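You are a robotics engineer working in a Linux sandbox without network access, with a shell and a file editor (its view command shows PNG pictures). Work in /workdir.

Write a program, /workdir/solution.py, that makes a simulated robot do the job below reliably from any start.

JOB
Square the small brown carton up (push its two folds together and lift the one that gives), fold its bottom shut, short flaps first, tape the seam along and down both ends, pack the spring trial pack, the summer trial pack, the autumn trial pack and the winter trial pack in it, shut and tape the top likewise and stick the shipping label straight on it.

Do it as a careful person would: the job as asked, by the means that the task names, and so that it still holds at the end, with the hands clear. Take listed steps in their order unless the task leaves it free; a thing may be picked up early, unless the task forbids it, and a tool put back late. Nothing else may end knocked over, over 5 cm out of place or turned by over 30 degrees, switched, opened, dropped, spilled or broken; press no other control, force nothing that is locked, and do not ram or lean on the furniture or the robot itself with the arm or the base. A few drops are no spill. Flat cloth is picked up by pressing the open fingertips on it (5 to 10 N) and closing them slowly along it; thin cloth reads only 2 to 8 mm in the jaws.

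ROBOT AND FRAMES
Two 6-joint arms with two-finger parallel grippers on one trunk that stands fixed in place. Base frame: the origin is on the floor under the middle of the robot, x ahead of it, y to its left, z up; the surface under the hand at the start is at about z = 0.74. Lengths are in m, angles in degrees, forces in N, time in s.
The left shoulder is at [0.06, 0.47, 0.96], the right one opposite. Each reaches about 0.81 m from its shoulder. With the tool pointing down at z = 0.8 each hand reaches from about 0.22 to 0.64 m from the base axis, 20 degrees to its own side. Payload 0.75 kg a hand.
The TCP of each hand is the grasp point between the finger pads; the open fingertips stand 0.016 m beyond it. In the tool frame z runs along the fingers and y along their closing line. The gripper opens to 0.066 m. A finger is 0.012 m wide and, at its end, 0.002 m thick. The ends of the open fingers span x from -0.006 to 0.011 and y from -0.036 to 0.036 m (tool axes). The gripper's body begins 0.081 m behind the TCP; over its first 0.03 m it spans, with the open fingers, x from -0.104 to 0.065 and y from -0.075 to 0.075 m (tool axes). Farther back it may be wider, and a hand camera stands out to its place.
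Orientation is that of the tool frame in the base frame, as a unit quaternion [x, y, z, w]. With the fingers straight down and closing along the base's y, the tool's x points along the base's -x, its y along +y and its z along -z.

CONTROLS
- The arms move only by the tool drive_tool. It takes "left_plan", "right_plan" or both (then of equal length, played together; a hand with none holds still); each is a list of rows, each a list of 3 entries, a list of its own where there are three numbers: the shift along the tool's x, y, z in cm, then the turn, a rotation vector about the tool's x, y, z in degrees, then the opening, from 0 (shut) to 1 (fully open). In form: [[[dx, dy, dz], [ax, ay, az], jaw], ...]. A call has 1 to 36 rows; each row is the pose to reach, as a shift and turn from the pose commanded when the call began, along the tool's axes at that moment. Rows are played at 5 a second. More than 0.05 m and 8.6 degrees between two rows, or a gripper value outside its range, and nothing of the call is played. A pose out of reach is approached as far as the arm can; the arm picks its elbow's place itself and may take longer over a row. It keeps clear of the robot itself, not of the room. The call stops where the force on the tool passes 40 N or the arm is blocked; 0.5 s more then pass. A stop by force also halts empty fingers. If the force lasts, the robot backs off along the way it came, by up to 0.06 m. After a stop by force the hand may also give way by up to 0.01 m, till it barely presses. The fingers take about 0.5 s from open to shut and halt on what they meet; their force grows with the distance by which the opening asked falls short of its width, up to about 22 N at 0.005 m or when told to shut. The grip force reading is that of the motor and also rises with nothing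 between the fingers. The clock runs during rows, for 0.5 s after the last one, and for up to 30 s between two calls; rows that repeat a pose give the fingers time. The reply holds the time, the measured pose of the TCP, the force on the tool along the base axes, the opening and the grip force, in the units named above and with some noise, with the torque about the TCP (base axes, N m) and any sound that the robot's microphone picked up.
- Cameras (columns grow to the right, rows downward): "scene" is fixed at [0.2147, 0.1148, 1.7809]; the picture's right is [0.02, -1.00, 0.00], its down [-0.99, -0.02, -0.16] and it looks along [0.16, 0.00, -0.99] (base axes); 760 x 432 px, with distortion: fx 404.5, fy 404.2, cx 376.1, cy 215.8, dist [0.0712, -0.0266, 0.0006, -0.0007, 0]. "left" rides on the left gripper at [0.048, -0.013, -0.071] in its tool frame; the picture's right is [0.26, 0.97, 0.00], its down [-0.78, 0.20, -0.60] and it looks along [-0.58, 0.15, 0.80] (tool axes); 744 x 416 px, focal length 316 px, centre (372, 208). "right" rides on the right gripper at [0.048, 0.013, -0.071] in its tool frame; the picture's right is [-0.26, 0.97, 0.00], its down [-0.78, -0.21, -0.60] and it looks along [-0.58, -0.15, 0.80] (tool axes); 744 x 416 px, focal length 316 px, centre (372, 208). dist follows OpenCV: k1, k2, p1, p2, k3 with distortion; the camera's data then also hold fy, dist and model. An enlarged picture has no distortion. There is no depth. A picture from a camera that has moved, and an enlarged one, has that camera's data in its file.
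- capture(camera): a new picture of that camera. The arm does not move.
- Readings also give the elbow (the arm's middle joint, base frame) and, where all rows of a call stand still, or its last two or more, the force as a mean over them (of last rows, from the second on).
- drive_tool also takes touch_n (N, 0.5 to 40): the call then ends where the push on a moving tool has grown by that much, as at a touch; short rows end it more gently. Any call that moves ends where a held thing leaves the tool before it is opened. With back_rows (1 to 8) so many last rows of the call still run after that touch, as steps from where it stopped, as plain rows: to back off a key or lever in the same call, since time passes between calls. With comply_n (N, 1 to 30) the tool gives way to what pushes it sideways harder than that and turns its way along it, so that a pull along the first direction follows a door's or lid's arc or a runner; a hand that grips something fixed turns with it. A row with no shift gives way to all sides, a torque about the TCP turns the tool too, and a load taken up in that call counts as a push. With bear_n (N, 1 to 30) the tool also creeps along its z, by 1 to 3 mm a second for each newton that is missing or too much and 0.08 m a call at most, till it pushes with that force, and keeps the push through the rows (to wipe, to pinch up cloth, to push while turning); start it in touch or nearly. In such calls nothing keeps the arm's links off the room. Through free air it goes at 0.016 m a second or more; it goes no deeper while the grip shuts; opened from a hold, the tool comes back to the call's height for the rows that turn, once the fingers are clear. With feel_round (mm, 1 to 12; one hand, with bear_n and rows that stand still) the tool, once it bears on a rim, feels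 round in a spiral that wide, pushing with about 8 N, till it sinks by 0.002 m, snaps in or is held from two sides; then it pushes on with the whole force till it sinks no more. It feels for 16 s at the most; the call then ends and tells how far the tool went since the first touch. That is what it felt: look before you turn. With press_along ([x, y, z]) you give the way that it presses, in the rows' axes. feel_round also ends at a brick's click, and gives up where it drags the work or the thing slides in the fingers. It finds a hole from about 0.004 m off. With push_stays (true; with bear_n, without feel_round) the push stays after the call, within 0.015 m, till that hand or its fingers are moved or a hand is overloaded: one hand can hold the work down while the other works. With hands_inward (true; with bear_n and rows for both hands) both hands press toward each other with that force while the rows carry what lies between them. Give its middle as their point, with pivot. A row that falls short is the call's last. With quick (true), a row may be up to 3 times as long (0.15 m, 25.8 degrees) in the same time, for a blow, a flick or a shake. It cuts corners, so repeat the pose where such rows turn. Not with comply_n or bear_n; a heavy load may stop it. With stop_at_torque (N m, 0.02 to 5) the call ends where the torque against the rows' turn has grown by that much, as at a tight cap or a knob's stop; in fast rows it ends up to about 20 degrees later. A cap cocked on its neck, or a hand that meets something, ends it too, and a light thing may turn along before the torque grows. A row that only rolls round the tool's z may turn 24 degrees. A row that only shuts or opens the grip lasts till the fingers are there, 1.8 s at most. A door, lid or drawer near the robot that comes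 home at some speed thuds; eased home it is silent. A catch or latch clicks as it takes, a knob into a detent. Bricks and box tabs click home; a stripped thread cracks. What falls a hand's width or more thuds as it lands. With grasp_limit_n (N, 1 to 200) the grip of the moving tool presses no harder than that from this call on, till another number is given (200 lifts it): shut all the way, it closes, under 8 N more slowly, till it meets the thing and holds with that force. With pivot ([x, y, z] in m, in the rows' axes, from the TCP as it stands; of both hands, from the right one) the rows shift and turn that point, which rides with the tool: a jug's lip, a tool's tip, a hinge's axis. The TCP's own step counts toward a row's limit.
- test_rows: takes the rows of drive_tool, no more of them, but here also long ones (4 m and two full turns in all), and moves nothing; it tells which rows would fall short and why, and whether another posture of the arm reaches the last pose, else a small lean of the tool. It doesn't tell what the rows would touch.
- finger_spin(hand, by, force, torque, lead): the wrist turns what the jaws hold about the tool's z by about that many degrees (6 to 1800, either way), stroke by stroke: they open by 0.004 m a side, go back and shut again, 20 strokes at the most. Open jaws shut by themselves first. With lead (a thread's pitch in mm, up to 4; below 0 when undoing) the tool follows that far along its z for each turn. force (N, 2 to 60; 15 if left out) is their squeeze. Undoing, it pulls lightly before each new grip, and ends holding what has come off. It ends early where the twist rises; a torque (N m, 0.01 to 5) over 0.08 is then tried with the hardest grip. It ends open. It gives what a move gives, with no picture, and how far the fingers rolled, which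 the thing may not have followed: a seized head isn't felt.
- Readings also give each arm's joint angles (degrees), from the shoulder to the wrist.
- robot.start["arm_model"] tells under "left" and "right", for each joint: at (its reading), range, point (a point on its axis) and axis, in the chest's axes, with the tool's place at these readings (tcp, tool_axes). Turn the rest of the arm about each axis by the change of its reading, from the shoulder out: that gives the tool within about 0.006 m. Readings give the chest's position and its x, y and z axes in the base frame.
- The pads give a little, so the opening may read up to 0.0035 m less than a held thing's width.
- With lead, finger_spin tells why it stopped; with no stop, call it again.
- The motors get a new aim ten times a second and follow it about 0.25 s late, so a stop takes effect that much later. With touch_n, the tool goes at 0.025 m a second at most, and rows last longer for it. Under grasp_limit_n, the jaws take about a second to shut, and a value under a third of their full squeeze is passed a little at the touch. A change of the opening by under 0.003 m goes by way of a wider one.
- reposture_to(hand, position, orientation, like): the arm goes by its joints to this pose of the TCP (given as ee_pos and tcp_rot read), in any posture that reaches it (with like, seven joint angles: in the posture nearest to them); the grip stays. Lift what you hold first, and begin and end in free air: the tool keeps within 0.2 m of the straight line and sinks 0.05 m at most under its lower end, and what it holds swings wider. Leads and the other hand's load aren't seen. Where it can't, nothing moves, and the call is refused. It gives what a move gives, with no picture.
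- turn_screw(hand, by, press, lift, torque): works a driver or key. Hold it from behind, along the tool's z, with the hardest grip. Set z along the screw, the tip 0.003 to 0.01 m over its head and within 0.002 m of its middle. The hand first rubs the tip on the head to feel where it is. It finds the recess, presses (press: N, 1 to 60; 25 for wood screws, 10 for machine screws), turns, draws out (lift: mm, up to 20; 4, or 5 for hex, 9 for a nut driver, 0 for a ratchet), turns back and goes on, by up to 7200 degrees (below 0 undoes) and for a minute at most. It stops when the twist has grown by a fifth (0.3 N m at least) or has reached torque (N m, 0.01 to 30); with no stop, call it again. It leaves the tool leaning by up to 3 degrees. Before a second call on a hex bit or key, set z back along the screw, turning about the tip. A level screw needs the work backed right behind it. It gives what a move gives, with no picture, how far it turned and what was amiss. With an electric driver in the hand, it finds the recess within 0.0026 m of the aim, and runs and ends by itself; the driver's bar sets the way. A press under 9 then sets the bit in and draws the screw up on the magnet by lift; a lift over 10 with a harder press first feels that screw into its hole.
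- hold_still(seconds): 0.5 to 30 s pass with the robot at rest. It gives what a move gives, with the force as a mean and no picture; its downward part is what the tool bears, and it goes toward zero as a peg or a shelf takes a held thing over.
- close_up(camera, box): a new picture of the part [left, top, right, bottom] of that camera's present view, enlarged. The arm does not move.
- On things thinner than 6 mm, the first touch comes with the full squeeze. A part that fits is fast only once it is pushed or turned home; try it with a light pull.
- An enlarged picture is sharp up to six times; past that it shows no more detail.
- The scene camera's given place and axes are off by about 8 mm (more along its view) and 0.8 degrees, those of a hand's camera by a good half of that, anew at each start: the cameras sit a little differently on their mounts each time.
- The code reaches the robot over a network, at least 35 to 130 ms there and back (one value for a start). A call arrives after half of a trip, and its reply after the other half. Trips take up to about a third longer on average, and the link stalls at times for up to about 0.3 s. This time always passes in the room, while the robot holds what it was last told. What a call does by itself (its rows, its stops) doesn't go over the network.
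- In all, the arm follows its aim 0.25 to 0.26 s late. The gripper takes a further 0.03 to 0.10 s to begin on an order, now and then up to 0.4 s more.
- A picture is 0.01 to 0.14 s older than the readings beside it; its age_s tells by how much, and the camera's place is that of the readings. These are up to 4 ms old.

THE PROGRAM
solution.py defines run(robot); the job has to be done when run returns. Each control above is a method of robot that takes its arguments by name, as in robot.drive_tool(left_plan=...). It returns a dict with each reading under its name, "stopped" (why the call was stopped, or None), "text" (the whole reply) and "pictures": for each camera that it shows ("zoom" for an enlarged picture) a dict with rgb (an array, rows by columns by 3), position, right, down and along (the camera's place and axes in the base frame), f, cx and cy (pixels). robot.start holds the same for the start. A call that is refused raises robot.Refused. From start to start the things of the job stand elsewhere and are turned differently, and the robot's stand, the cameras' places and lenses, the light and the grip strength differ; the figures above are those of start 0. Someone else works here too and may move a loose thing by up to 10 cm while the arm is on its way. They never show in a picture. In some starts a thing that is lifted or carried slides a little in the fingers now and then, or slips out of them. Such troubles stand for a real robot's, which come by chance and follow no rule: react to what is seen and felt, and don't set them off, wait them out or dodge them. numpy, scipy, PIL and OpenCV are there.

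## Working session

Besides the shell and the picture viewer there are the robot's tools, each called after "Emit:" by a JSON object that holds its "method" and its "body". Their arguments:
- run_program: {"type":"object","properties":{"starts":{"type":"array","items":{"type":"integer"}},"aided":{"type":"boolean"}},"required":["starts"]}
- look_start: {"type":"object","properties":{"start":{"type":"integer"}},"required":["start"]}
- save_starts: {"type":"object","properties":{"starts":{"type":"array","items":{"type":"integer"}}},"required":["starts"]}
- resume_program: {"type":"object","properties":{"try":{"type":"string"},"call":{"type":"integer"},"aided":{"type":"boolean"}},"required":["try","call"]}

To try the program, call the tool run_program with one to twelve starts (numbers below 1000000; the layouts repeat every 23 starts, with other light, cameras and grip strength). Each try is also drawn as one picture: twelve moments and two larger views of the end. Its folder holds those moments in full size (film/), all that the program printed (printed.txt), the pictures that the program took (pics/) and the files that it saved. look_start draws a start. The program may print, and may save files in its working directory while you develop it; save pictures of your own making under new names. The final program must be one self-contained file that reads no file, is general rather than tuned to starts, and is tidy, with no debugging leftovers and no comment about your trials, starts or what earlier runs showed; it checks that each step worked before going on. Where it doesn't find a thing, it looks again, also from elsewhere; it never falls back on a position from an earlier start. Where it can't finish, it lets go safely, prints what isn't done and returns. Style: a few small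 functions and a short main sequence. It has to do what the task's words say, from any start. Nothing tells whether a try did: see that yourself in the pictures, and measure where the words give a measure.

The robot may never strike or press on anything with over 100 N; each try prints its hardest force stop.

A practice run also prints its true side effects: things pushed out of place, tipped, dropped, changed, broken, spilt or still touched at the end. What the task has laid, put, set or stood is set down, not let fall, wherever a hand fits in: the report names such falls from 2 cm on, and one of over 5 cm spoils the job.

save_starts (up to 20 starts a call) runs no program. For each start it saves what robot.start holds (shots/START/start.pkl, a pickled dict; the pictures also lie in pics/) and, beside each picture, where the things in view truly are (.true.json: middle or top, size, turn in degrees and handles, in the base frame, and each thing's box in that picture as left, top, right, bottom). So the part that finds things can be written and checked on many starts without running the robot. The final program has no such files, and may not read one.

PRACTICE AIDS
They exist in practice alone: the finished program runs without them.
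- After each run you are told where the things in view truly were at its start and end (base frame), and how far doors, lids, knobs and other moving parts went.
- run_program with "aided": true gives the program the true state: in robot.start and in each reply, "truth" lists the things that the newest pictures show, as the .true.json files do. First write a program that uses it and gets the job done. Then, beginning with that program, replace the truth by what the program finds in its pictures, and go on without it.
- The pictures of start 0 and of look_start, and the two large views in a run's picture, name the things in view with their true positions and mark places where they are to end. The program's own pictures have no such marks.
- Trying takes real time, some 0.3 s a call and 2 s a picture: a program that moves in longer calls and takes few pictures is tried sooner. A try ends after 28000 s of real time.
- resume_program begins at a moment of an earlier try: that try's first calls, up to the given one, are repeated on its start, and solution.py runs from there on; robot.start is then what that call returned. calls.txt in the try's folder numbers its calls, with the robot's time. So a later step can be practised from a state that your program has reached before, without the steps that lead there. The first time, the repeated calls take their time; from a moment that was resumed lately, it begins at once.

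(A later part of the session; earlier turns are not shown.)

```bash
cd /workdir && wc -l src/*.py && cat b.sh bx.sh d.sh && cat src/core.py
```

```text
    60 src/aided.py
   205 src/core.py
   124 src/dev.py
    78 src/dev0.py
   501 src/eye.py
   891 src/job.py
   141 src/rig.py
    18 src/things.py
  2018 total
#!/bin/bash
# build solution.py for an experiment: b.sh 'job(robot,...)'
cd /workdir; rm -f tmp/counter; cat src/core.py src/things.py src/rig.py $(ls src/eye.py 2>/dev/null) src/job.py src/dev.py src/aided.py > solution.py; printf "def run(robot):\n    guarded(lambda: $1)\n" >> solution.py; python3 -m py_compile solution.py && date
#!/bin/bash
# build with an extra experiment file: bx.sh file 'call'
cd /workdir; rm -f tmp/counter; cat src/core.py src/things.py src/rig.py $(ls src/eye.py 2>/dev/null) src/job.py src/dev.py src/aided.py $1 > solution.py; printf "def run(robot):\n    guarded(lambda: $2)\n" >> solution.py; python3 -m py_compile solution.py && date
#!/bin/bash
cd /workdir; cat src/core.py src/things.py src/rig.py $(ls src/eye.py 2>/dev/null) src/job.py src/dev.py > tmp/dry.py; echo "$1" >> tmp/dry.py; python3 tmp/dry.py
import re

import cv2
import numpy as np
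from scipy.optimize import least_squares
from scipy.spatial.transform import Rotation

SIDES = ("left", "right")
TABLE = 0.74
TIP = 0.016                      # fingertips beyond the TCP
JAW = 0.066                      # widest opening
LIMITS = np.array([[-175, 175], [-104, 70], [2, 178], [-175, 175], [-105, 126], [-175, 175]], float)
UPPER, CRANK, FORE, HAND = 0.3059, 11.23, 0.3, 0.2
X, Y, Z = np.eye(3)
STIFF = np.radians([68, 320, 300, 120, 200, 1000])       # of the joints, in N m per degree
EASY = np.array([0, 0, 90, 0, 60, 0.0])


class Failed(Exception):
    """A step of the job cannot be done."""


class Stopped(Failed):
    """A move has ended early."""


class Slipped(Failed):
    """What a hand carried has left it."""


# ---------------------------------------------------------------- geometry

def unit(v):
    v = np.asarray(v, float)
    return v / np.linalg.norm(v)


def wrap(a, period=360.0):
    return (a + period / 2) % period - period / 2


def sind(a):
    return np.sin(np.radians(a))


def cosd(a):
    return np.cos(np.radians(a))


def heading(v):
    return float(np.degrees(np.arctan2(v[1], v[0])))


def shift(*p):
    T = np.eye(4)
    T[:3, 3] = p[0] if len(p) == 1 else p
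    return T


def turn(axis, angle, about=(0, 0, 0)):
    T = np.eye(4)
    T[:3, :3] = cv2.Rodrigues(unit(axis) * np.radians(angle))[0]
    T[:3, 3] = np.asarray(about, float) - T[:3, :3] @ about
    return T


def rotvec(T):
    return Rotation.from_matrix(T[:3, :3]).as_rotvec(degrees=True)


def twist(v):
    """Pose from a shift (m) and a rotation vector (degrees)."""
    T = shift(v[:3])
    T[:3, :3] = cv2.Rodrigues(np.radians(np.asarray(v[3:6], float)))[0]
    return T


def inv(T):
    return np.linalg.inv(T)


def apply(T, points):
    return np.asarray(points, float) @ T[:3, :3].T + T[:3, 3]


def tool(p, z, x=None, y=None):
    """Pose at p with its z axis along z and its x (or y) axis as near as may be to the one given."""
    z = unit(z)
    y = unit(np.cross(z, x)) if y is None else unit(np.cross(z, np.cross(y, z)))
    T = shift(p)
    T[:3, :3] = np.column_stack([np.cross(y, z), y, z])
    return T


def finger(p, toward, lean, roll=0.0):
    """Fingertips at p, pointing down and leaning toward a heading; at no roll the hand's camera is underneath."""
    return shift(p) @ turn(Z, toward) @ turn(Y, 180 - lean) @ turn(Z, roll) @ shift(0, 0, -TIP)


def place(x, y, yaw=0.0, z=TABLE):
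    return shift(x, y, z) @ turn(Z, yaw)


def numbers(T):
    return [T[0, 3], T[1, 3], heading(T[:3, 0])]


def lifted(T, height):
    return shift(0, 0, height) @ T


def close(A, B, distance, angle):
    return np.linalg.norm(A[:2, 3] - B[:2, 3]) < distance and abs(wrap(heading(A[:3, 0]) - heading(B[:3, 0]))) < angle


# -------------------------------------------------------------- kinematics

def mirror(side):
    return 1.0 if side == "right" else -1.0


def shoulder(side):
    return np.array([0.06, -0.47 * mirror(side), 0.96])


def links(side, q):
    """Frames of the elbow, the wrist and the TCP for joint angles q."""
    s = mirror(side)
    elbow = shift(shoulder(side)) @ turn(Z, s * q[0]) @ turn(Y, q[1]) @ shift(UPPER * sind(CRANK), 0, UPPER * cosd(CRANK))
    wrist = elbow @ turn(Y, q[2] - 90) @ shift(FORE, 0, 0) @ turn(X, s * q[3]) @ turn(Y, q[4])
    return elbow, wrist, wrist @ turn(X, s * q[5]) @ shift(HAND, 0, 0) @ turn(Y, 90)


def joints(side, T, near):
    """Joint angles for the pose T that continue from the angles near; None if it is too far away."""
    s = mirror(side)
    w = T[:3, 3] - HAND * T[:3, 2] - shoulder(side)
    d = np.linalg.norm(w)
    if not 0.05 < d < UPPER + FORE - 0.002:
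        return None
    yaw = heading(w)
    lean = heading([w[2], np.hypot(w[0], w[1])]) - np.degrees(np.arccos((UPPER**2 + d * d - FORE**2) / (2 * UPPER * d)))
    pitch = lean + 90 - np.degrees(np.arccos((UPPER**2 + FORE**2 - d * d) / (2 * UPPER * FORE)))
    M = turn(Y, -pitch) @ turn(Z, -yaw) @ T @ turn(Y, -90)
    a, b, c = heading([-M[2, 0], M[1, 0]]), np.degrees(np.arccos(np.clip(M[0, 0], -1, 1))), heading([M[0, 2], M[0, 1]])
    options = [np.array([s * yaw, lean - CRANK, pitch + 90 - lean + CRANK,
                         near[3] + wrap(s * a + k - near[3]), -b if k else b, near[5] + wrap(s * c + k - near[5])])
               for k in (0, 180)]
    return min(options, key=lambda q: np.abs(q - near).sum())


def posture(side, T, flipped=False):
    """Joint angles for the pose T with the wrist bent the usual way, or the other way."""
    q = joints(side, T, np.zeros(6))
    if q is not None and (q[4] < 0) != flipped:
        q[3:] = wrap(q[3] + 180), -q[4], wrap(q[5] + 180)
    return q


def margin(q):
    """Degrees to the nearest joint limit."""
    return -99.0 if q is None else float(min((q - LIMITS[:, 0]).min(), (LIMITS[:, 1] - q).min()))


def yielding(side, q, force, point=(0, 0, 0)):
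    """By how many degrees the soft joints have to be aimed off for a point of the tool to exert this force."""
    J = np.array([apply(links(side, q + d)[2], point) - apply(links(side, q)[2], point) for d in 0.01 * np.eye(6)]) / 0.01
    return np.degrees(J) @ force / STIFF


def give(side, q, force):
    """How far the aim has to lie beyond the TCP for the soft arm to exert this force."""
    return 100 * (links(side, q + yielding(side, q, force) / 100)[2] - links(side, q)[2])[:3, 3]


def biased(side, T, bias, near):
    """Where the tool is if the joints are turned by the bias from the angles that give the pose T."""
    q = joints(side, T, near)
    q = near if q is None else q
    return links(side, q + bias)[2] @ inv(links(side, q)[2]) @ T


def between(A, B, step, angle, count=None):
    """Poses from A (left out) to B: a straight line, the fingers swinging the shortest way while they roll."""
    axis = np.cross(A[:3, 2], B[:3, 2])
    swing = heading([A[:3, 2] @ B[:3, 2], np.linalg.norm(axis)])
    axis = axis if swing > 1e-6 else X
    roll = heading((turn(axis, swing) @ A)[:3, :3].T @ B[:3, 0])
    n = count or int(max(1, np.ceil(np.linalg.norm(B[:3, 3] - A[:3, 3]) / step), np.ceil(np.hypot(swing, roll) / angle)))
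    poses = []
    for t in np.arange(1, n + 1) / n:
        T = turn(axis, swing * t) @ A @ turn(Z, roll * t)
        T[:3, 3] = A[:3, 3] + t * (B[:3, 3] - A[:3, 3])
        poses.append(T)
    return poses


def follow(side, poses, q):
    """The least margin to the joint limits along the poses, and the joint angles at their end."""
    worst = 99.0
    for T in poses:
        p = joints(side, T, q)
        worst = min(worst, margin(p))
        q = q if p is None else p
    return worst, q
```

```bash
cd /workdir && cat src/things.py src/rig.py
```

```text
# ------------------------------------------------------------------ things

LENGTH, WIDTH, HEIGHT, FLAP, BOARD = 0.22, 0.15, 0.101, 0.075, 0.0035
HINGE = (0.1118, 0.0768)               # from the carton's middle to the hinges of its short and its long flaps
UPRIGHT, UPSIDE_DOWN = HEIGHT + 0.004, HEIGHT + FLAP + 0.001       # heights of the upper hinges, where the carton's frame is
OPEN, FOLDED, SHUT = "open", "folded", "shut"
PACKS = ("spring", "summer", "autumn", "winter")
PACK = np.array([0.052, 0.09, 0.04])
LABEL = (0.114, 0.076)
FEEDER = np.array([0.12, 0.118, 0.075])
BODY = np.array([[x, y * side, z] for side in (-1, 0, 1) for x, y, z in (                # corners of the gripper's body
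    (0.015, 0.075, -0.068), (-0.015, 0.075, -0.068), (0.068, 0.03, -0.065), (0.045, 0.03, -0.05), (-0.104, 0.02, -0.09), (-0.06, 0.02, -0.09))])
PRONGS = np.array([[x, side * (0.0404 - 0.44 * z), z] for side in (-1, 1) for x in (-0.012, 0.014)       # outsides of the open fingers
                   for z in (0.0145, -0.005, -0.02, -0.035, -0.05)])
HANDLE, ROLLER = np.array([-0.078, -0.024, 0]), np.array([0.106, -0.06, 0])     # from the middle of the gun's roll
GUN_WEIGHT = 5.0


# ------------------------------------------------------------------ motion

def lowest(T):
    """Height of the lowest point of a hand."""
    return apply(T, np.vstack([BODY, TIP * Z]))[:, 2].min()


class Rig:
    """The robot, moved by true poses in the base frame."""

    def __init__(self, robot):
        self.robot, self.last, self.load = robot, robot.start, None
        self.bias = {s: np.zeros(6) for s in SIDES}       # true joint angles less their readings
        self.rest = {s: finger([0.27, -0.43 * mirror(s), 1.02], 0, 10) for s in SIDES}
        self.sent = {s: self.reading(s) for s in SIDES}
        self.jaw = {s: float(np.clip(round(self.width(s) / JAW, 1), 0, 1)) for s in SIDES}

    @property
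    def aim(self):
        return {s: self.true(s, T) for s, T in self.sent.items()}

    def true(self, side, T):
        return biased(side, T, self.bias[side], self.angles(side))

    def reading(self, side):
        T = shift(self.last[side + "_ee_pos"])
        T[:3, :3] = Rotation.from_quat(self.last[side + "_tcp_rot"]).as_matrix()
        return T

    def pose(self, side):
        return self.true(side, self.reading(side))

    def angles(self, side):
        return np.delete(np.array(self.last[side + "_joint angles"], float), 2)

    def width(self, side):
        return self.last[side + "_gripper_width"]

    def force(self, side):
        return np.array(self.last[side + "_ft_force"])

    def legs(self, side, ways, step, angle):
        """Start, end, number of rows and opening for each of the ways: a pose, an opening, both, or None to wait."""
        A, jaw, q, legs = self.sent[side], self.jaw[side], self.angles(side), []
        for way in ways:
            B, jaw = way if isinstance(way, tuple) else (None, jaw if way is None else way) if np.ndim(way) == 0 else (way, jaw)
            if B is not None:
                worst, q = follow(side, between(A, B, 0.03, 7), q); self.warn(side, worst, B, q)
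            B = A if B is None else biased(side, B, -self.bias[side], q)
            legs.append((A, B, len(between(A, B, step, angle)), jaw))
            A = B
        return legs

    def warn(self, *a):
        pass

    def move(self, left=None, right=None, step=0.03, angle=7.0, **options):
        """Take one or both hands through their ways, in step with each other. Returns False if stopped early."""
        plans = {s: w if isinstance(w, list) else [w] for s, w in zip(SIDES, (left, right)) if w is not None}
        count = max(len(w) for w in plans.values())
        legs = {s: self.legs(s, w + [None] * (count - len(w)), step, angle) for s, w in plans.items()}
        rows = {s: [] for s in plans}
        for k in range(count):
            n = max(legs[s][k][2] for s in plans)
            for s in plans:
                A, B, _, jaw = legs[s][k]
                rows[s] += [(T, jaw) for T in between(A, B, step, angle, n)]
        total = len(next(iter(rows.values())))
        size = int(np.ceil(total / np.ceil(total / 36)))
        return all(self.play({s: r[k:k + size] for s, r in rows.items()}, options) for k in range(0, total, size))

    def go(self, side, *ways, **options):
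        return self.move(**{side: list(ways)}, **options)

    def glide(self, jaw=None, rate=8.0, **goals):
        """Go through free air to a goal (pose, joint angles) for one or both hands, turning all joints evenly."""
        starts = {s: joints(s, self.aim[s], self.angles(s)) for s in goals}
        starts = {s: self.angles(s) if q is None else q for s, q in starts.items()}
        if any(margin(q) < 0 for _, q in goals.values()):
            raise Failed("a pose is out of reach")
        count = max(np.abs(q - starts[s]).max() / rate for s, (_, q) in goals.items())
        for _ in range(2):
            count, paths = int(count + 1), {}
            for s, (T, q) in goals.items():
                path = [links(s, p)[2] for p in np.linspace(starts[s], q, count + 1)]
                paths[s] = [lifted(P, max(0, min(lowest(path[0]), lowest(T)) - lowest(P))) for P in path[:-1]] + [T]
            count *= max([1] + [len(between(A, B, 0.0042, 0.79)) / 10 for path in paths.values() for A, B in zip(path, path[1:])])
        self.move(**{s: [(T, self.jaw[s] if jaw is None else jaw) for T in path[1:]] for s, path in paths.items()}, step=0.045, angle=8.3)

    def fly(self, left=None, right=None, jaw=None, flipped=False):
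        self.glide(jaw, **{s: (T, posture(s, T, flipped)) for s, T in zip(SIDES, (left, right)) if T is not None})

    def play(self, rows, options):
        plans = {}
        for s, r in rows.items():
            steps = [(inv(self.sent[s]) @ T, jaw) for T, jaw in r]
            plans[s + "_plan"] = [[(100 * D[:3, 3]).tolist(), rotvec(D).tolist(), float(jaw)] for D, jaw in steps]
        self.last = self.robot.drive_tool(**plans, **options)
        text, why = self.last["text"], self.last["stopped"]
        stopped, before = "out of reach" in text or why, self.aim
        for s, r in rows.items():
            self.sent[s], self.jaw[s] = self.reached(s, r) if stopped else r[-1]
        if stopped and "row's line" not in text:
            self.sent.update({s: self.reading(s) for s in (SIDES if why else rows)})
        short = np.array(re.findall(r"row (\d+): [^;]*; short by ([\d.]+) m and ([\d.]+) degrees", text), float).reshape(-1, 3)
        if why and "held thing left" in why:
            if self.load and "(%s hand" % self.load[0] in why:
                load, self.load = self.load[1], None
                raise Slipped(load + " has slipped out of the fingers")
            return self.resume(rows, int(re.search(r"row (\d+)", why).group(1)) - 1, before, options)
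        if len(short) and not why and (short[:, 1:] < [0.012, 7]).all() and short[0, 0] > (len(r) > 1):
            return short[0, 0] == len(r) or self.resume(rows, int(short[0, 0]), {}, options)
        if stopped and not options.get("touch_n"):
            raise Stopped(why or "a pose is out of reach")
        return not stopped

    def resume(self, rows, done, others, options):
        rest = {s: [(self.true(s, T), jaw) for T, jaw in r[done:] or r[-1:]] for s, r in rows.items()}
        return self.move(**{**others, **rest}, **options)

    def reached(self, side, rows):
        """The point of the rows' path nearest to where the tool stopped."""
        now, A, near = self.reading(side), self.sent[side], []
        for B, jaw in rows:
            near += [(T, jaw) for T in [A] + between(A, B, 0.001, 0.5)]
            A = B
        return min(near, key=lambda r: np.linalg.norm(r[0][:3, 3] - now[:3, 3]) + 0.002 * np.linalg.norm(rotvec(inv(r[0]) @ now)))

    def look(self, camera, box=None):
        if box is None:
            return self.robot.capture(camera=camera)["pictures"][camera]
        return self.robot.close_up(camera=camera, box=box)["pictures"]["zoom"]

    def repose(self, side, T, q):
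        """Go to a pose by the joints, ending in the posture nearest to the joint angles q."""
        T = biased(side, T, -self.bias[side], q)
        self.last = self.robot.reposture_to(hand=side, position=T[:3, 3].tolist(), like=np.insert(q, 2, 0).tolist(),
                                            orientation=Rotation.from_matrix(T[:3, :3]).as_quat().tolist())
        self.sent[side] = T
```

```bash
cd /workdir && sed -n 1,450p src/job.py
```

```text
# ------------------------------------------------------------ shared moves

OPENING = (0.405, -0.06, -93, 0.13)    # x, y, heading and least distance from the table's edge: for the flat carton,
FOLDING = (0.34, 0.005, -86, 0.07)     # for work on its flaps, for packing
PACKING = (0.335, 0.04, -86, 0.065)
TAPING = (0.38, -0.13, -44, 0.11)      # and along its seam


def site(eye, x, y, yaw, room):
    return place(max(x, eye.edge + room), y, yaw)


def inward(side):
    """Heading, in the carton's frame, from a hand's own end of the carton to its middle."""
    return 90 + 90 * mirror(side)


def both(rig, pose, *ways, **options):
    """Move both hands alike; pose(side, *way) gives a hand's pose and opening for each of the ways."""
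    rig.move(**{s: [pose(s, *way) for way in ways] for s in SIDES}, **options)


def feel(rig, side, way, force=6):
    """Move until something is touched; False if nothing is."""
    return not rig.go(side, shift(way) @ rig.aim[side], step=0.004, touch_n=force)


def bear(rig, force, tries=7, **ways):
    """Push on with one or both hands, each along its own way, until they read this force; returns what was added to the aims."""
    start = dict(rig.aim)
    for _ in range(tries):
        missing = {s: min(10, force + rig.force(s) @ way) for s, way in ways.items()}
        missing = {s: m for s, m in missing.items() if not -5 < m < 2.5}
        if not missing:
            break
        rig.move(**{s: pushing(rig, s, rig.aim[s], 0.7 * m * ways[s]) for s, m in missing.items()}, step=0.006)
    return {s: shift(rig.aim[s][:3, 3] - start[s][:3, 3]) for s in ways}


def pushing(rig, side, T, force):
    """Where to aim for a hand that is held at T to exert this force."""
    return shift(give(side, rig.angles(side), force)) @ T


def settle(rig, side, T, tolerance=0.002):
    """Bring the measured pose to T by aiming off; returns that offset, which also holds for poses nearby."""
    for _ in range(4):
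        error = T[:3, 3] - rig.pose(side)[:3, 3]
        twisted = rotvec(T @ inv(rig.pose(side)))
        if np.linalg.norm(error) < tolerance and np.linalg.norm(twisted) < 2.5:
            break
        A = twist([0, 0, 0, *(0.7 * twisted)]) @ rig.aim[side]
        A[:3, 3] = rig.aim[side][:3, 3] + 0.9 * error
        rig.go(side, A)
    return rig.aim[side] @ inv(T)


def park(rig, *sides):
    rig.fly(**{s: rig.rest[s] for s in sides or SIDES}, jaw=1.0)


def let_go(rig):
    """Set down what is carried, ease the fingers open, draw both hands back and park them."""
    if rig.load:
        side, rig.load = rig.load[0], None
        feel(rig, side, (TABLE - rig.pose(side)[2, 3]) * Z, 8)
    back = {s: rig.pose(s) @ shift(0, 0, -0.05) for s in SIDES}
    for ways in ({s: (rig.pose(s), min(1.0, rig.width(s) / JAW + 0.25)) for s in SIDES}, back,
                 {s: lifted(T, max(0.0, 1.03 - T[2, 3])) for s, T in back.items()}):
        try:
            rig.move(**ways, step=0.012)
        except Stopped:
            continue
    for s in SIDES:
        rig.repose(s, rig.rest[s], posture(s, rig.rest[s]))
    park(rig)


def persist(rig, eye, step, *arguments, tries=4):
    """Do a step; where it goes wrong, let go and start it afresh from what is then seen."""
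    while True:
        try:
            return step(rig, eye, *arguments)
        except (Failed, rig.robot.Refused) as trouble:
            print("%s: %s" % (step.__name__.replace("_", " "), trouble))
            let_go(rig)
            tries -= 0.5 if isinstance(trouble, Slipped) else 1
            if tries <= 0:
                raise


def approach(rig, find, T, above, jaw=1.0):
    """Bring both hands to above(side, T) and look again, following the thing if it has been moved."""
    for _ in range(4):
        rig.fly(**{s: above(s, T) for s in SIDES}, jaw=jaw)
        T, before = find(), T
        if close(T, before, 0.015, 6):
            return T
    raise Failed("the carton does not stay where it was seen")


def get_bearings(rig, eye):
    eye.choose_rest()
    park(rig)
    eye.calibrate(eye.show("left") + eye.show("right"))
    eye.find_edge()
    for s in SIDES:
        eye.trim_wrist(s)


# ------------------------------------------------------------------- packs

def outline(P, size, n=5):
    """Points all over the footprint of a thing."""
    grid = np.linspace(-0.5, 0.5, n)
    return apply(P, [[a * size[0], b * size[1], 0] for a in grid for b in grid])


def gap(P, size, points):
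    """Least distance from the points to a block that stands at P."""
    p = apply(inv(P), points) - [0, 0, size[2] / 2]
    return np.linalg.norm(np.maximum(np.abs(p) - np.array(size) / 2, 0), axis=1).min()


def strain(T, others=()):
    """How hard a pose is for the left arm: zero in the middle of its range and well clear of other things."""
    q, hand = posture("left", T), apply(T, np.vstack([BODY, PRONGS]))
    room = min([hand[:len(BODY), 2].min() - TABLE] + [gap(P, size, hand) for P, size in others])
    if margin(q) < 2 or room < 0.004:
        return np.inf
    return max(0, 45 - q[2]) + max(0, 25 - margin(q)) + max(0, 20 - q[4]) + 0.03 * abs(q[5]) + max(0, 30 - 1500 * room)


def easiest(P, grips, others=()):
    """Of grips (cost, pose in the pack's frame), the pose that suits the arm best, and what it costs in all."""
    best = None, np.inf
    for cost, grip in sorted(grips, key=lambda g: g[0]):
        if cost < best[1]:
            cost += max(strain(P @ grip, others), strain(lifted(P @ grip @ shift(0, 0, -0.075), 0.05)))
            best = (grip, cost) if cost < best[1] else best
    return best


def any_grips(size):
    return [(0.4 * abs(lean) + 1.5 * abs(tilt) + 300 * abs(off),
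             turn(Z, way) @ shift(off, 0, size[2] - 0.004) @ turn(X, tilt) @ turn(Y, 180 - lean))
            for way in (90, -90) for lean in range(-49, 50, 7) for tilt in (0, -6, 6, -11, 11, -16, 16) for off in (0, -0.022, 0.022)]


def packing_grips(size):
    """Upright and off the pack's middle, so that the gripper's body fits between the carton's short flaps."""
    return [(0, turn(Z, way) @ shift(0.022, 0, size[2]) @ turn(Y, 180)) for way in (90, -90)]


def pull_free(rig, P, size, others):
    """Press on a pack that the fingers cannot get at, and slide it to where they can."""
    def cost(way):
        Q = shift(way) @ P
        return easiest(Q, packing_grips(size), others)[1] + 1000 * (gap(Q, size, points) < 0.003) + 200 * np.linalg.norm(way)

    points, away = np.vstack([outline(Q, s, 9) for Q, s in others]), P[:3, 3] - shoulder("left")
    way = min([far * np.array([cosd(a), sind(a), 0]) for far in (0.06, 0.045, 0.03) for a in (180, 150, 210, 120, 240, 90, 270)], key=cost)
    T = finger(apply(P, size[2] * Z), heading(away), np.interp(np.linalg.norm(away), [0.6, 0.72], [18, 35])); log("   pull", way)
    rig.fly(lifted(T, 0.1), jaw=0.0)
    rig.go("left", lifted(T, 0.04), lifted(T, 0.004), step=0.015)
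    bear(rig, 11, left=-Z)
    rig.go("left", pushing(rig, "left", shift(way) @ rig.aim["left"], 5 * unit(way)), None, step=0.006)
    rig.go("left", lifted(rig.pose("left"), 0.03), lifted(rig.pose("left"), 0.12), step=0.015)
    park(rig, "left")


def take_pack(rig, eye, name, grips, others):
    """Lift a pack with the left hand; returns its size and the grip."""
    def over(back):
        return P @ grip @ shift(0, 0, -back)

    for _ in range(5):
        P, size = eye.pack(name)
        grip, cost = easiest(P, grips(size), others)
        if cost > 55:
            pull_free(rig, P, size, others)
            continue
        rig.fly(lifted(over(0.075), 0.05), jaw=1.0)
        rig.go("left", over(0.075))
        if eye.pack_stays(name, P, size):
            break
        rig.go("left", lifted(rig.aim["left"], 0.05))
        park(rig, "left")
    else:
        raise Failed("the fingers do not get at the %s pack" % name)
    for size in (size, size[::-1]):                       # its width tells whether it lies flat or on its side
        settle(rig, "left", over(0.04))
        if feel(rig, "left", 0.04 * over(0)[:3, 2], 14):
            raise Failed("a finger has come down on the %s pack" % name)
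        rig.go("left", 0.0)
        if abs(rig.width("left") - size[0]) < 0.0065:
            rig.load = "left", "the %s pack" % name
            rig.go("left", lifted(over(0), 0.03), lifted(over(0.06), 0.07), step=0.015)
            return size, grip
        if abs(rig.width("left") - size[2]) > 0.0065:
            break
        grip = lifted(grip, size[0] - size[2])
        rig.go("left", 1.0)
    raise Failed("the %s pack is not between the fingers" % name)


def free_spot(eye, others, later, size, grip):
    """A place on the left of the table with room for the fingers, from where the pack can be packed."""
    points = np.vstack([outline(P, s) for P, s in others])

    def room(P):
        x, y, _ = outline(P, size, 2).T
        return min(gap(P, size + [0.035, 0, 0], points), x.min() - eye.edge, 0.485 - y.max(), y.min() - 0.185)

    def worth(P):
        return 2000 * min(room(P), 0.025) - strain(P @ grip, others) - easiest(P, packing_grips(size), later)[1]

    spots = [place(x, y, yaw) for x in np.arange(0.27, 0.6, 0.02) for y in np.arange(0.22, 0.46, 0.02) for yaw in range(-180, 180, 30)]
    return max(sorted(spots, key=room)[-300:], key=worth)


def open_carton(B):
    """The room that the open carton takes."""
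    return place(*numbers(B)), np.array([LENGTH + 0.03, WIDTH + 0.03, UPRIGHT + FLAP + 0.01])


def set_aside(rig, eye, name):
    """Move a pack that lies where the carton needs room, or that cannot be packed from where it lies."""
    (P, size), others = eye.pack(name), eye.obstacles(name)
    later = others + [open_carton(site(eye, *PACKING))]
    if outline(P, size, 2)[:, 1].min() > 0.18 and easiest(P, packing_grips(size), later)[1] < 45:
        return
    size, grip = take_pack(rig, eye, name, any_grips, others)
    grip = tool(grip[:3, 3], grip[:3, 2] * [0, 1, 1], y=X * np.sign(grip[0, 1]))
    T = free_spot(eye, others, later, size, grip) @ grip
    rig.fly(lifted(T, 0.12))
    rig.go("left", lifted(T, 0.02), step=0.02)
    settle(rig, "left", lifted(T, 0.02), 0.004)
    feel(rig, "left", -0.03 * Z)
    rig.load = None
    rig.go("left", 1.0)
    rig.go("left", lifted(rig.aim["left"], 0.1), step=0.025)
    park(rig, "left")


def spread_flap(rig, eye):
    """Bend the far long flap outward, while the other hand holds the near one, so that the gripper fits in."""
    def at(side, B, out, z):
        return B @ finger([0, -mirror(side) * (HINGE[1] + out), z], inward(side), 25 if side == "right" else 38, 180)

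    def pull(angle, force):
        far = at("left", B, JAW / 2 + 0.055 * sind(angle), 0.055 * cosd(angle))
        rig.move(pushing(rig, "left", far, force * B[:3, :3] @ [0, cosd(angle), -sind(angle)]),
                 pushing(rig, "right", at("right", B, JAW / 2, 0.028), -force * B[:3, 1]), step=0.008)
        far, near = (apply(inv(B) @ rig.pose(s), TIP * Z) for s in SIDES)
        return heading([far[2], far[1] - near[1] - JAW - WIDTH])

    B, (_, far) = eye.box(OPEN)
    if far < -12:
        return
    B, angle = approach(rig, lambda: eye.box(OPEN)[0], B, lambda s, B: at(s, B, 0, 0.14)), 0
    rig.move([at("left", B, 0, 0.09), at("left", B, 0, 0.055)], [at("right", B, 0, 0.09), at("right", B, 0, 0.028)], step=0.015)
    for force in (4, 5, 6, 7.5, 9, 11):
        angle = pull(np.clip(angle + 24, 15, 52), force); log("   pull", force, round(angle), rig.force("left").round(), rig.force("right").round())
        if angle > 46:
            break
    rig.move([at("left", B, *w) for w in ((0.055, 0.048), (0.025, 0.055), (0.025, 0.12))],
             [at("right", B, *w) for w in ((0.028, 0.028), (0, 0.03), (0, 0.12))], step=0.012)
    park(rig)
    if eye.box(OPEN)[1][1] > -10:
        raise Failed("the long flap has not stayed open")


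def put_in(rig, eye, name):
    """Set a pack on the lower of the two piles at the carton's ends."""
    piles = {end: sum(height for e, height in eye.packed.values() if e == end) for end in (1, -1)}
    end, B = min(piles, key=piles.get), eye.box(OPEN)[0]
    size, _ = take_pack(rig, eye, name, packing_grips, eye.obstacles(name) + [open_carton(B)])
    low, eye.packed[name] = 0.004 - HEIGHT + piles[end] + size[2], (end, size[2])

    def at(u, z):
        v, lean = np.interp(z, [-0.047, 0.013], [0.002, 0.014]), np.interp(z, [0.06, 0.14], [0, 14])
        return B @ shift(0, v, z) @ turn([0.5, -1, 0], lean) @ turn(Z, 90 + 90 * end) @ shift(0.022 - u, 0, 0) @ turn(Y, 180)

    rig.go("left", lifted(rig.aim["left"], 0.09), step=0.025)
    rig.fly(at(0.035, 0.15))
    off = settle(rig, "left", at(0.035, 0.135), 0.003)
    rig.go("left", off @ at(0.035, low + 0.09), off @ at(0.035, low + 0.055), step=0.018)
    rig.go("left", off @ at(0.058, low + 0.048), off @ at(0.058, low + 0.02), off @ at(0.058, low), None, step=0.01)
    rig.load = None
    rig.go("left", 1.0)
    rig.go("left", off @ at(0.056, low + 0.03), off @ at(0.04, low + 0.06), off @ at(0.04, 0.14), step=0.02)
    park(rig, "left")


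def pack(rig, eye, name):
    if name in eye.packed and eye.in_carton(name):
        return
    eye.packed.pop(name, None)
    put_in(rig, eye, name)
    if not eye.in_carton(name):
        raise Failed("the %s pack is not in the carton" % name)


# --------------------------------------------------- squaring the carton up

def drag_flat(rig, eye):
    """Press on the flat carton with both hands and slide it to where it is opened."""
    goal = site(eye, *OPENING)
    for _ in range(5):
        C = eye.tube(changed=True)[0]
        if close(C, goal, 0.02, 6):
            return C
        by = wrap(heading(goal[:3, 0]) - heading(C[:3, 0]))
        by = np.clip(1.1 * by + np.clip(by, -4, 4), -56, 56)                  # the soft arms fall short

        def at(side, C, t, z):
            a, b = apply(C, [0.075, 0, 0.012]), apply(goal, [0.075, 0, 0.012])
            toward, span = 90 * mirror(side) + by * (t - 0.5), np.interp(np.linalg.norm(a - shoulder(side)), [0.75, 0.83], [0.1, 0.16])
            p = a + t * (b - a) + [-span * cosd(toward), -span * sind(toward), z]
            return finger(p, 50 * mirror(side), np.interp(np.linalg.norm(p - shoulder(side)), [0.62, 0.73], [25, 47]))

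        C = approach(rig, lambda: eye.tube()[0], C, lambda s, C: at(s, C, 0, 0.1), 0.0)
        both(rig, at, (C, 0, 0.008))
        off = bear(rig, 15, left=-Z, right=-Z)
        both(rig, lambda s, t: off[s] @ at(s, C, t, 0.008), *[(t,) for t in np.linspace(0, 1, 7)], (1,), step=0.012)
        both(rig, at, (C, 1, 0.1))
        park(rig)
    raise Failed("the flat carton has not followed the hands")


def fingertip(rig, side):
    """Where the outer fingertip of a hand at a fold is read to be."""
    return apply(rig.pose(side), [0, -mirror(side) * rig.width(side) / 2, TIP])


def table_level(rig, *sides):
    """Touch the table; returns the height above it that is then read for the fingertips."""
    bear(rig, 12, **{s: -Z for s in sides})
    level = {s: fingertip(rig, s)[2] - TABLE for s in sides}
    if max(level.values()) > 0.015:
        raise Failed("the table is not under the fingers")
    return level


def close_in(rig, pose, heights, along):
    """Slant down and inward in short steps, so that no joint sticks, until both fingertips meet the folds at these heights.

    Returns the heights and the distance from the folds that were then aimed at."""
    aims = {s: z + 0.003 for s, z in heights.items()}
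    rig.move(**{s: [pose(s, 0.03, z + 0.016), pose(s, 0.042, z + 0.014), pose(s, 0.034, z)] for s, z in aims.items()}, step=0.012)
    for out in (0.028, 0.022, 0.016, *np.arange(0.01, -0.024, -0.005)):
        errors = {s: TABLE + z - fingertip(rig, s)[2] for s, z in heights.items()}
        aims = {s: np.clip(z + np.clip(0.7 * errors[s], -0.005, 0.0015), heights[s] - 0.01, heights[s] + 0.006) for s, z in aims.items()}
        rig.move(**{s: pose(s, out, z) for s, z in aims.items()}); log("   in %.3f" % out, *[np.round([1000 * (aims[s] - heights[s]), 1000 * (fingertip(rig, s)[2] - TABLE - heights[s]), rig.force(s) @ along], 1) for s in SIDES], np.linalg.norm(fingertip(rig, "left") - fingertip(rig, "right")).round(4))
        if out < 0.012 and (rig.force("right") - rig.force("left")) @ along > 11:
            return aims, out
    raise Failed("a finger has slipped over its fold")


def push_folds(rig, eye):
    """Push the two folds together and lift the right one, which gives; the carton then stays a little open."""
    def pad(C, out, z, lean=30, rolled=0.0):
        """The left hand's outer finger at the left fold; rolling takes the other finger out of the wall's way."""
        T = finger([-LENGTH / 2 - out - 0.005 * rolled, 0, z], -20 * rolled, lean, 80 * rolled - 90)
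        return C @ T @ shift(0, -JAW / 2, 0), 1.0

    def lift(C, out, z, angle=0):
        p = [LENGTH / 2 + WIDTH * cosd(angle) + out, 0, WIDTH * sind(angle) - 0.0003 * angle + z]
        return C @ finger(p, 180, np.interp(angle, [28, 50], [8, 25]), 90), 0.0

    def beside(side, C, out, z):
        return (pad if side == "left" else lift)(C, out, z)

    def squeeze(*ways):
        """Each way is the angle, the force and the left hand's attitude; returns how far apart the folds then are."""
        plans = {"left": [], "right": []}
        for angle, force, *attitude in ways:
            D = C @ shift(WIDTH / 2 * (1 - cosd(min(angle, 42))), 0, 0)
            down = 5 if attitude else 0.2 * force
            for s, (T, jaw), F in (("left", pad(D, 0, aims["left"], *attitude), force * C[:3, 0] - down * Z),
                                   ("right", lift(D, 0, aims["right"], angle), -force * C[:3, 0])):
                plans[s].append((pushing(rig, s, off[s] @ T, F), jaw))
        rig.move(**plans, step=0.007, angle=6)
        return np.linalg.norm(fingertip(rig, "left") - fingertip(rig, "right"))

    C = approach(rig, lambda: eye.tube()[0], drag_flat(rig, eye), lambda s, C: beside(s, C, 0.024, 0.1)[0], 0.0)
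    both(rig, beside, (C, 0.024, 0.008))
    level = table_level(rig, *SIDES); log(level)
    for height in (0.004, 0.005, 0.003):                  # the fold gives only if it is pushed between its two layers
        heights = {"left": level["left"] + height, "right": level["right"] + 0.0045}
        aims, out = close_in(rig, lambda s, out, z: beside(s, C, out, z), heights, C[:3, 0])
        off = {s: shift(mirror(s) * (out + 0.012) * C[:3, 0]) for s in SIDES}
        squeeze((0, 14))
        off = {s: T @ off[s] for s, T in bear(rig, 19, 2, left=C[:3, 0] - 0.2 * Z, right=-C[:3, 0]).items()}; log("h", fingertip(rig, "left")[2] - TABLE - level["left"], *[off[s][:3, 3] for s in SIDES]); eye.note(0)
        if (rig.force("right") - rig.force("left")) @ C[:3, 0] < 24:
            raise Failed("a finger has slipped over its fold")
        flat = np.linalg.norm(fingertip(rig, "left") - fingertip(rig, "right"))
        now = squeeze((10, 14), (21, 14)); log("span", flat, flat - now); eye.note(21)
        if now < flat - 0.002:
            break
        squeeze((10, 10), (0, 4), (0, -8))
    else:
        raise Failed("the fold has not given")
    force = 7
    for ways in ([(22, 30 - 7 * t, t) for t in np.linspace(0, 1, 6)], [(32, 23, 1)], [(44, 25, 1)], [(56, 31, 1)], [(68, 36, 1)], [(80, 38, 1)]):
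        squeeze(*[(angle, force, *attitude) for angle, *attitude in ways]); eye.note(ways[0][0]); log("      force", round(force, 1))
        force += 0.7 * (6 + 70 / ways[0][0] - rig.force("right") @ C[:3, 0])
    squeeze((60, force - 5, 36, 1), (42, force - 7, 33, 1))
    C = C @ shift(0.019, 0, 0)
    rig.move([pad(C, out, z, 30, 1) for out, z in ((0.01, 0.005), (0.03, 0.02), (0.04, 0.11))],
             [lift(C, *way) for way in ((0.008, 0, 28), (0.035, 0.006, 22), (0.035, 0.09, 22))], step=0.015)
    park(rig)


def overbend(rig, eye, C, start):
    """Raise the right fold between the open fingers and, bearing down on it, swing the carton well past square."""
    def brace(C, out, z):
        return C @ finger([-LENGTH / 2 - out, 0, z], -10, 38, -60), 0.0

    def astride(C, angle, drop, out=0.0):
        steep = max(angle, 60)
        u = LENGTH / 2 + WIDTH * cosd(angle) - min(drop, 0.027) * cosd(steep) / sind(steep)
        return C @ finger([u + out, 0, max(0.025, WIDTH * sind(angle) - drop)], 180, 30, 90) @ shift(0, JAW / 2, 0)

    def beside(side, C, z):
        return brace(C, 0.016, z) if side == "left" else (astride(C, start, 0.038 - z, 0.035), 1.0)

    def swing(force, *ways):
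        rig.go("right", *[pushing(rig, "right", off @ astride(C, *way), -force * C[:3, 0]) for way in ways], step=0.008)

    C, off = approach(rig, lambda: eye.tube()[0], C, lambda s, C: beside(s, C, 0.1)[0]), np.eye(4)
    both(rig, beside, (C, 0.008))
    table_level(rig, "left")
    C = C @ shift(-0.012, 0, 0)
    swing(7, *[(angle, 0.017) for angle in (start, 35, 48, 60) if angle >= start])
    for _ in range(8):
        u, _, z = apply(inv(C), fingertip(rig, "right")) - apply(inv(C), fingertip(rig, "left"))
        angle = heading([u - LENGTH, z]); eye.note(round(angle))
        if angle > 84:
            break
        off = shift((rig.aim["right"][:3, 3] - astride(C, angle, 0.017)[:3, 3]) * [1, 1, 0])
        swing(0, (min(angle + 12, 91), 0.017))
    else:
        raise Failed("the walls do not come upright")
    swing(0, (88, 0.03))
    off = bear(rig, 19, right=-Z)["right"] @ shift(off[:3, 3] / 2); eye.note(90)
    top = fingertip(rig, "right")[2]
```

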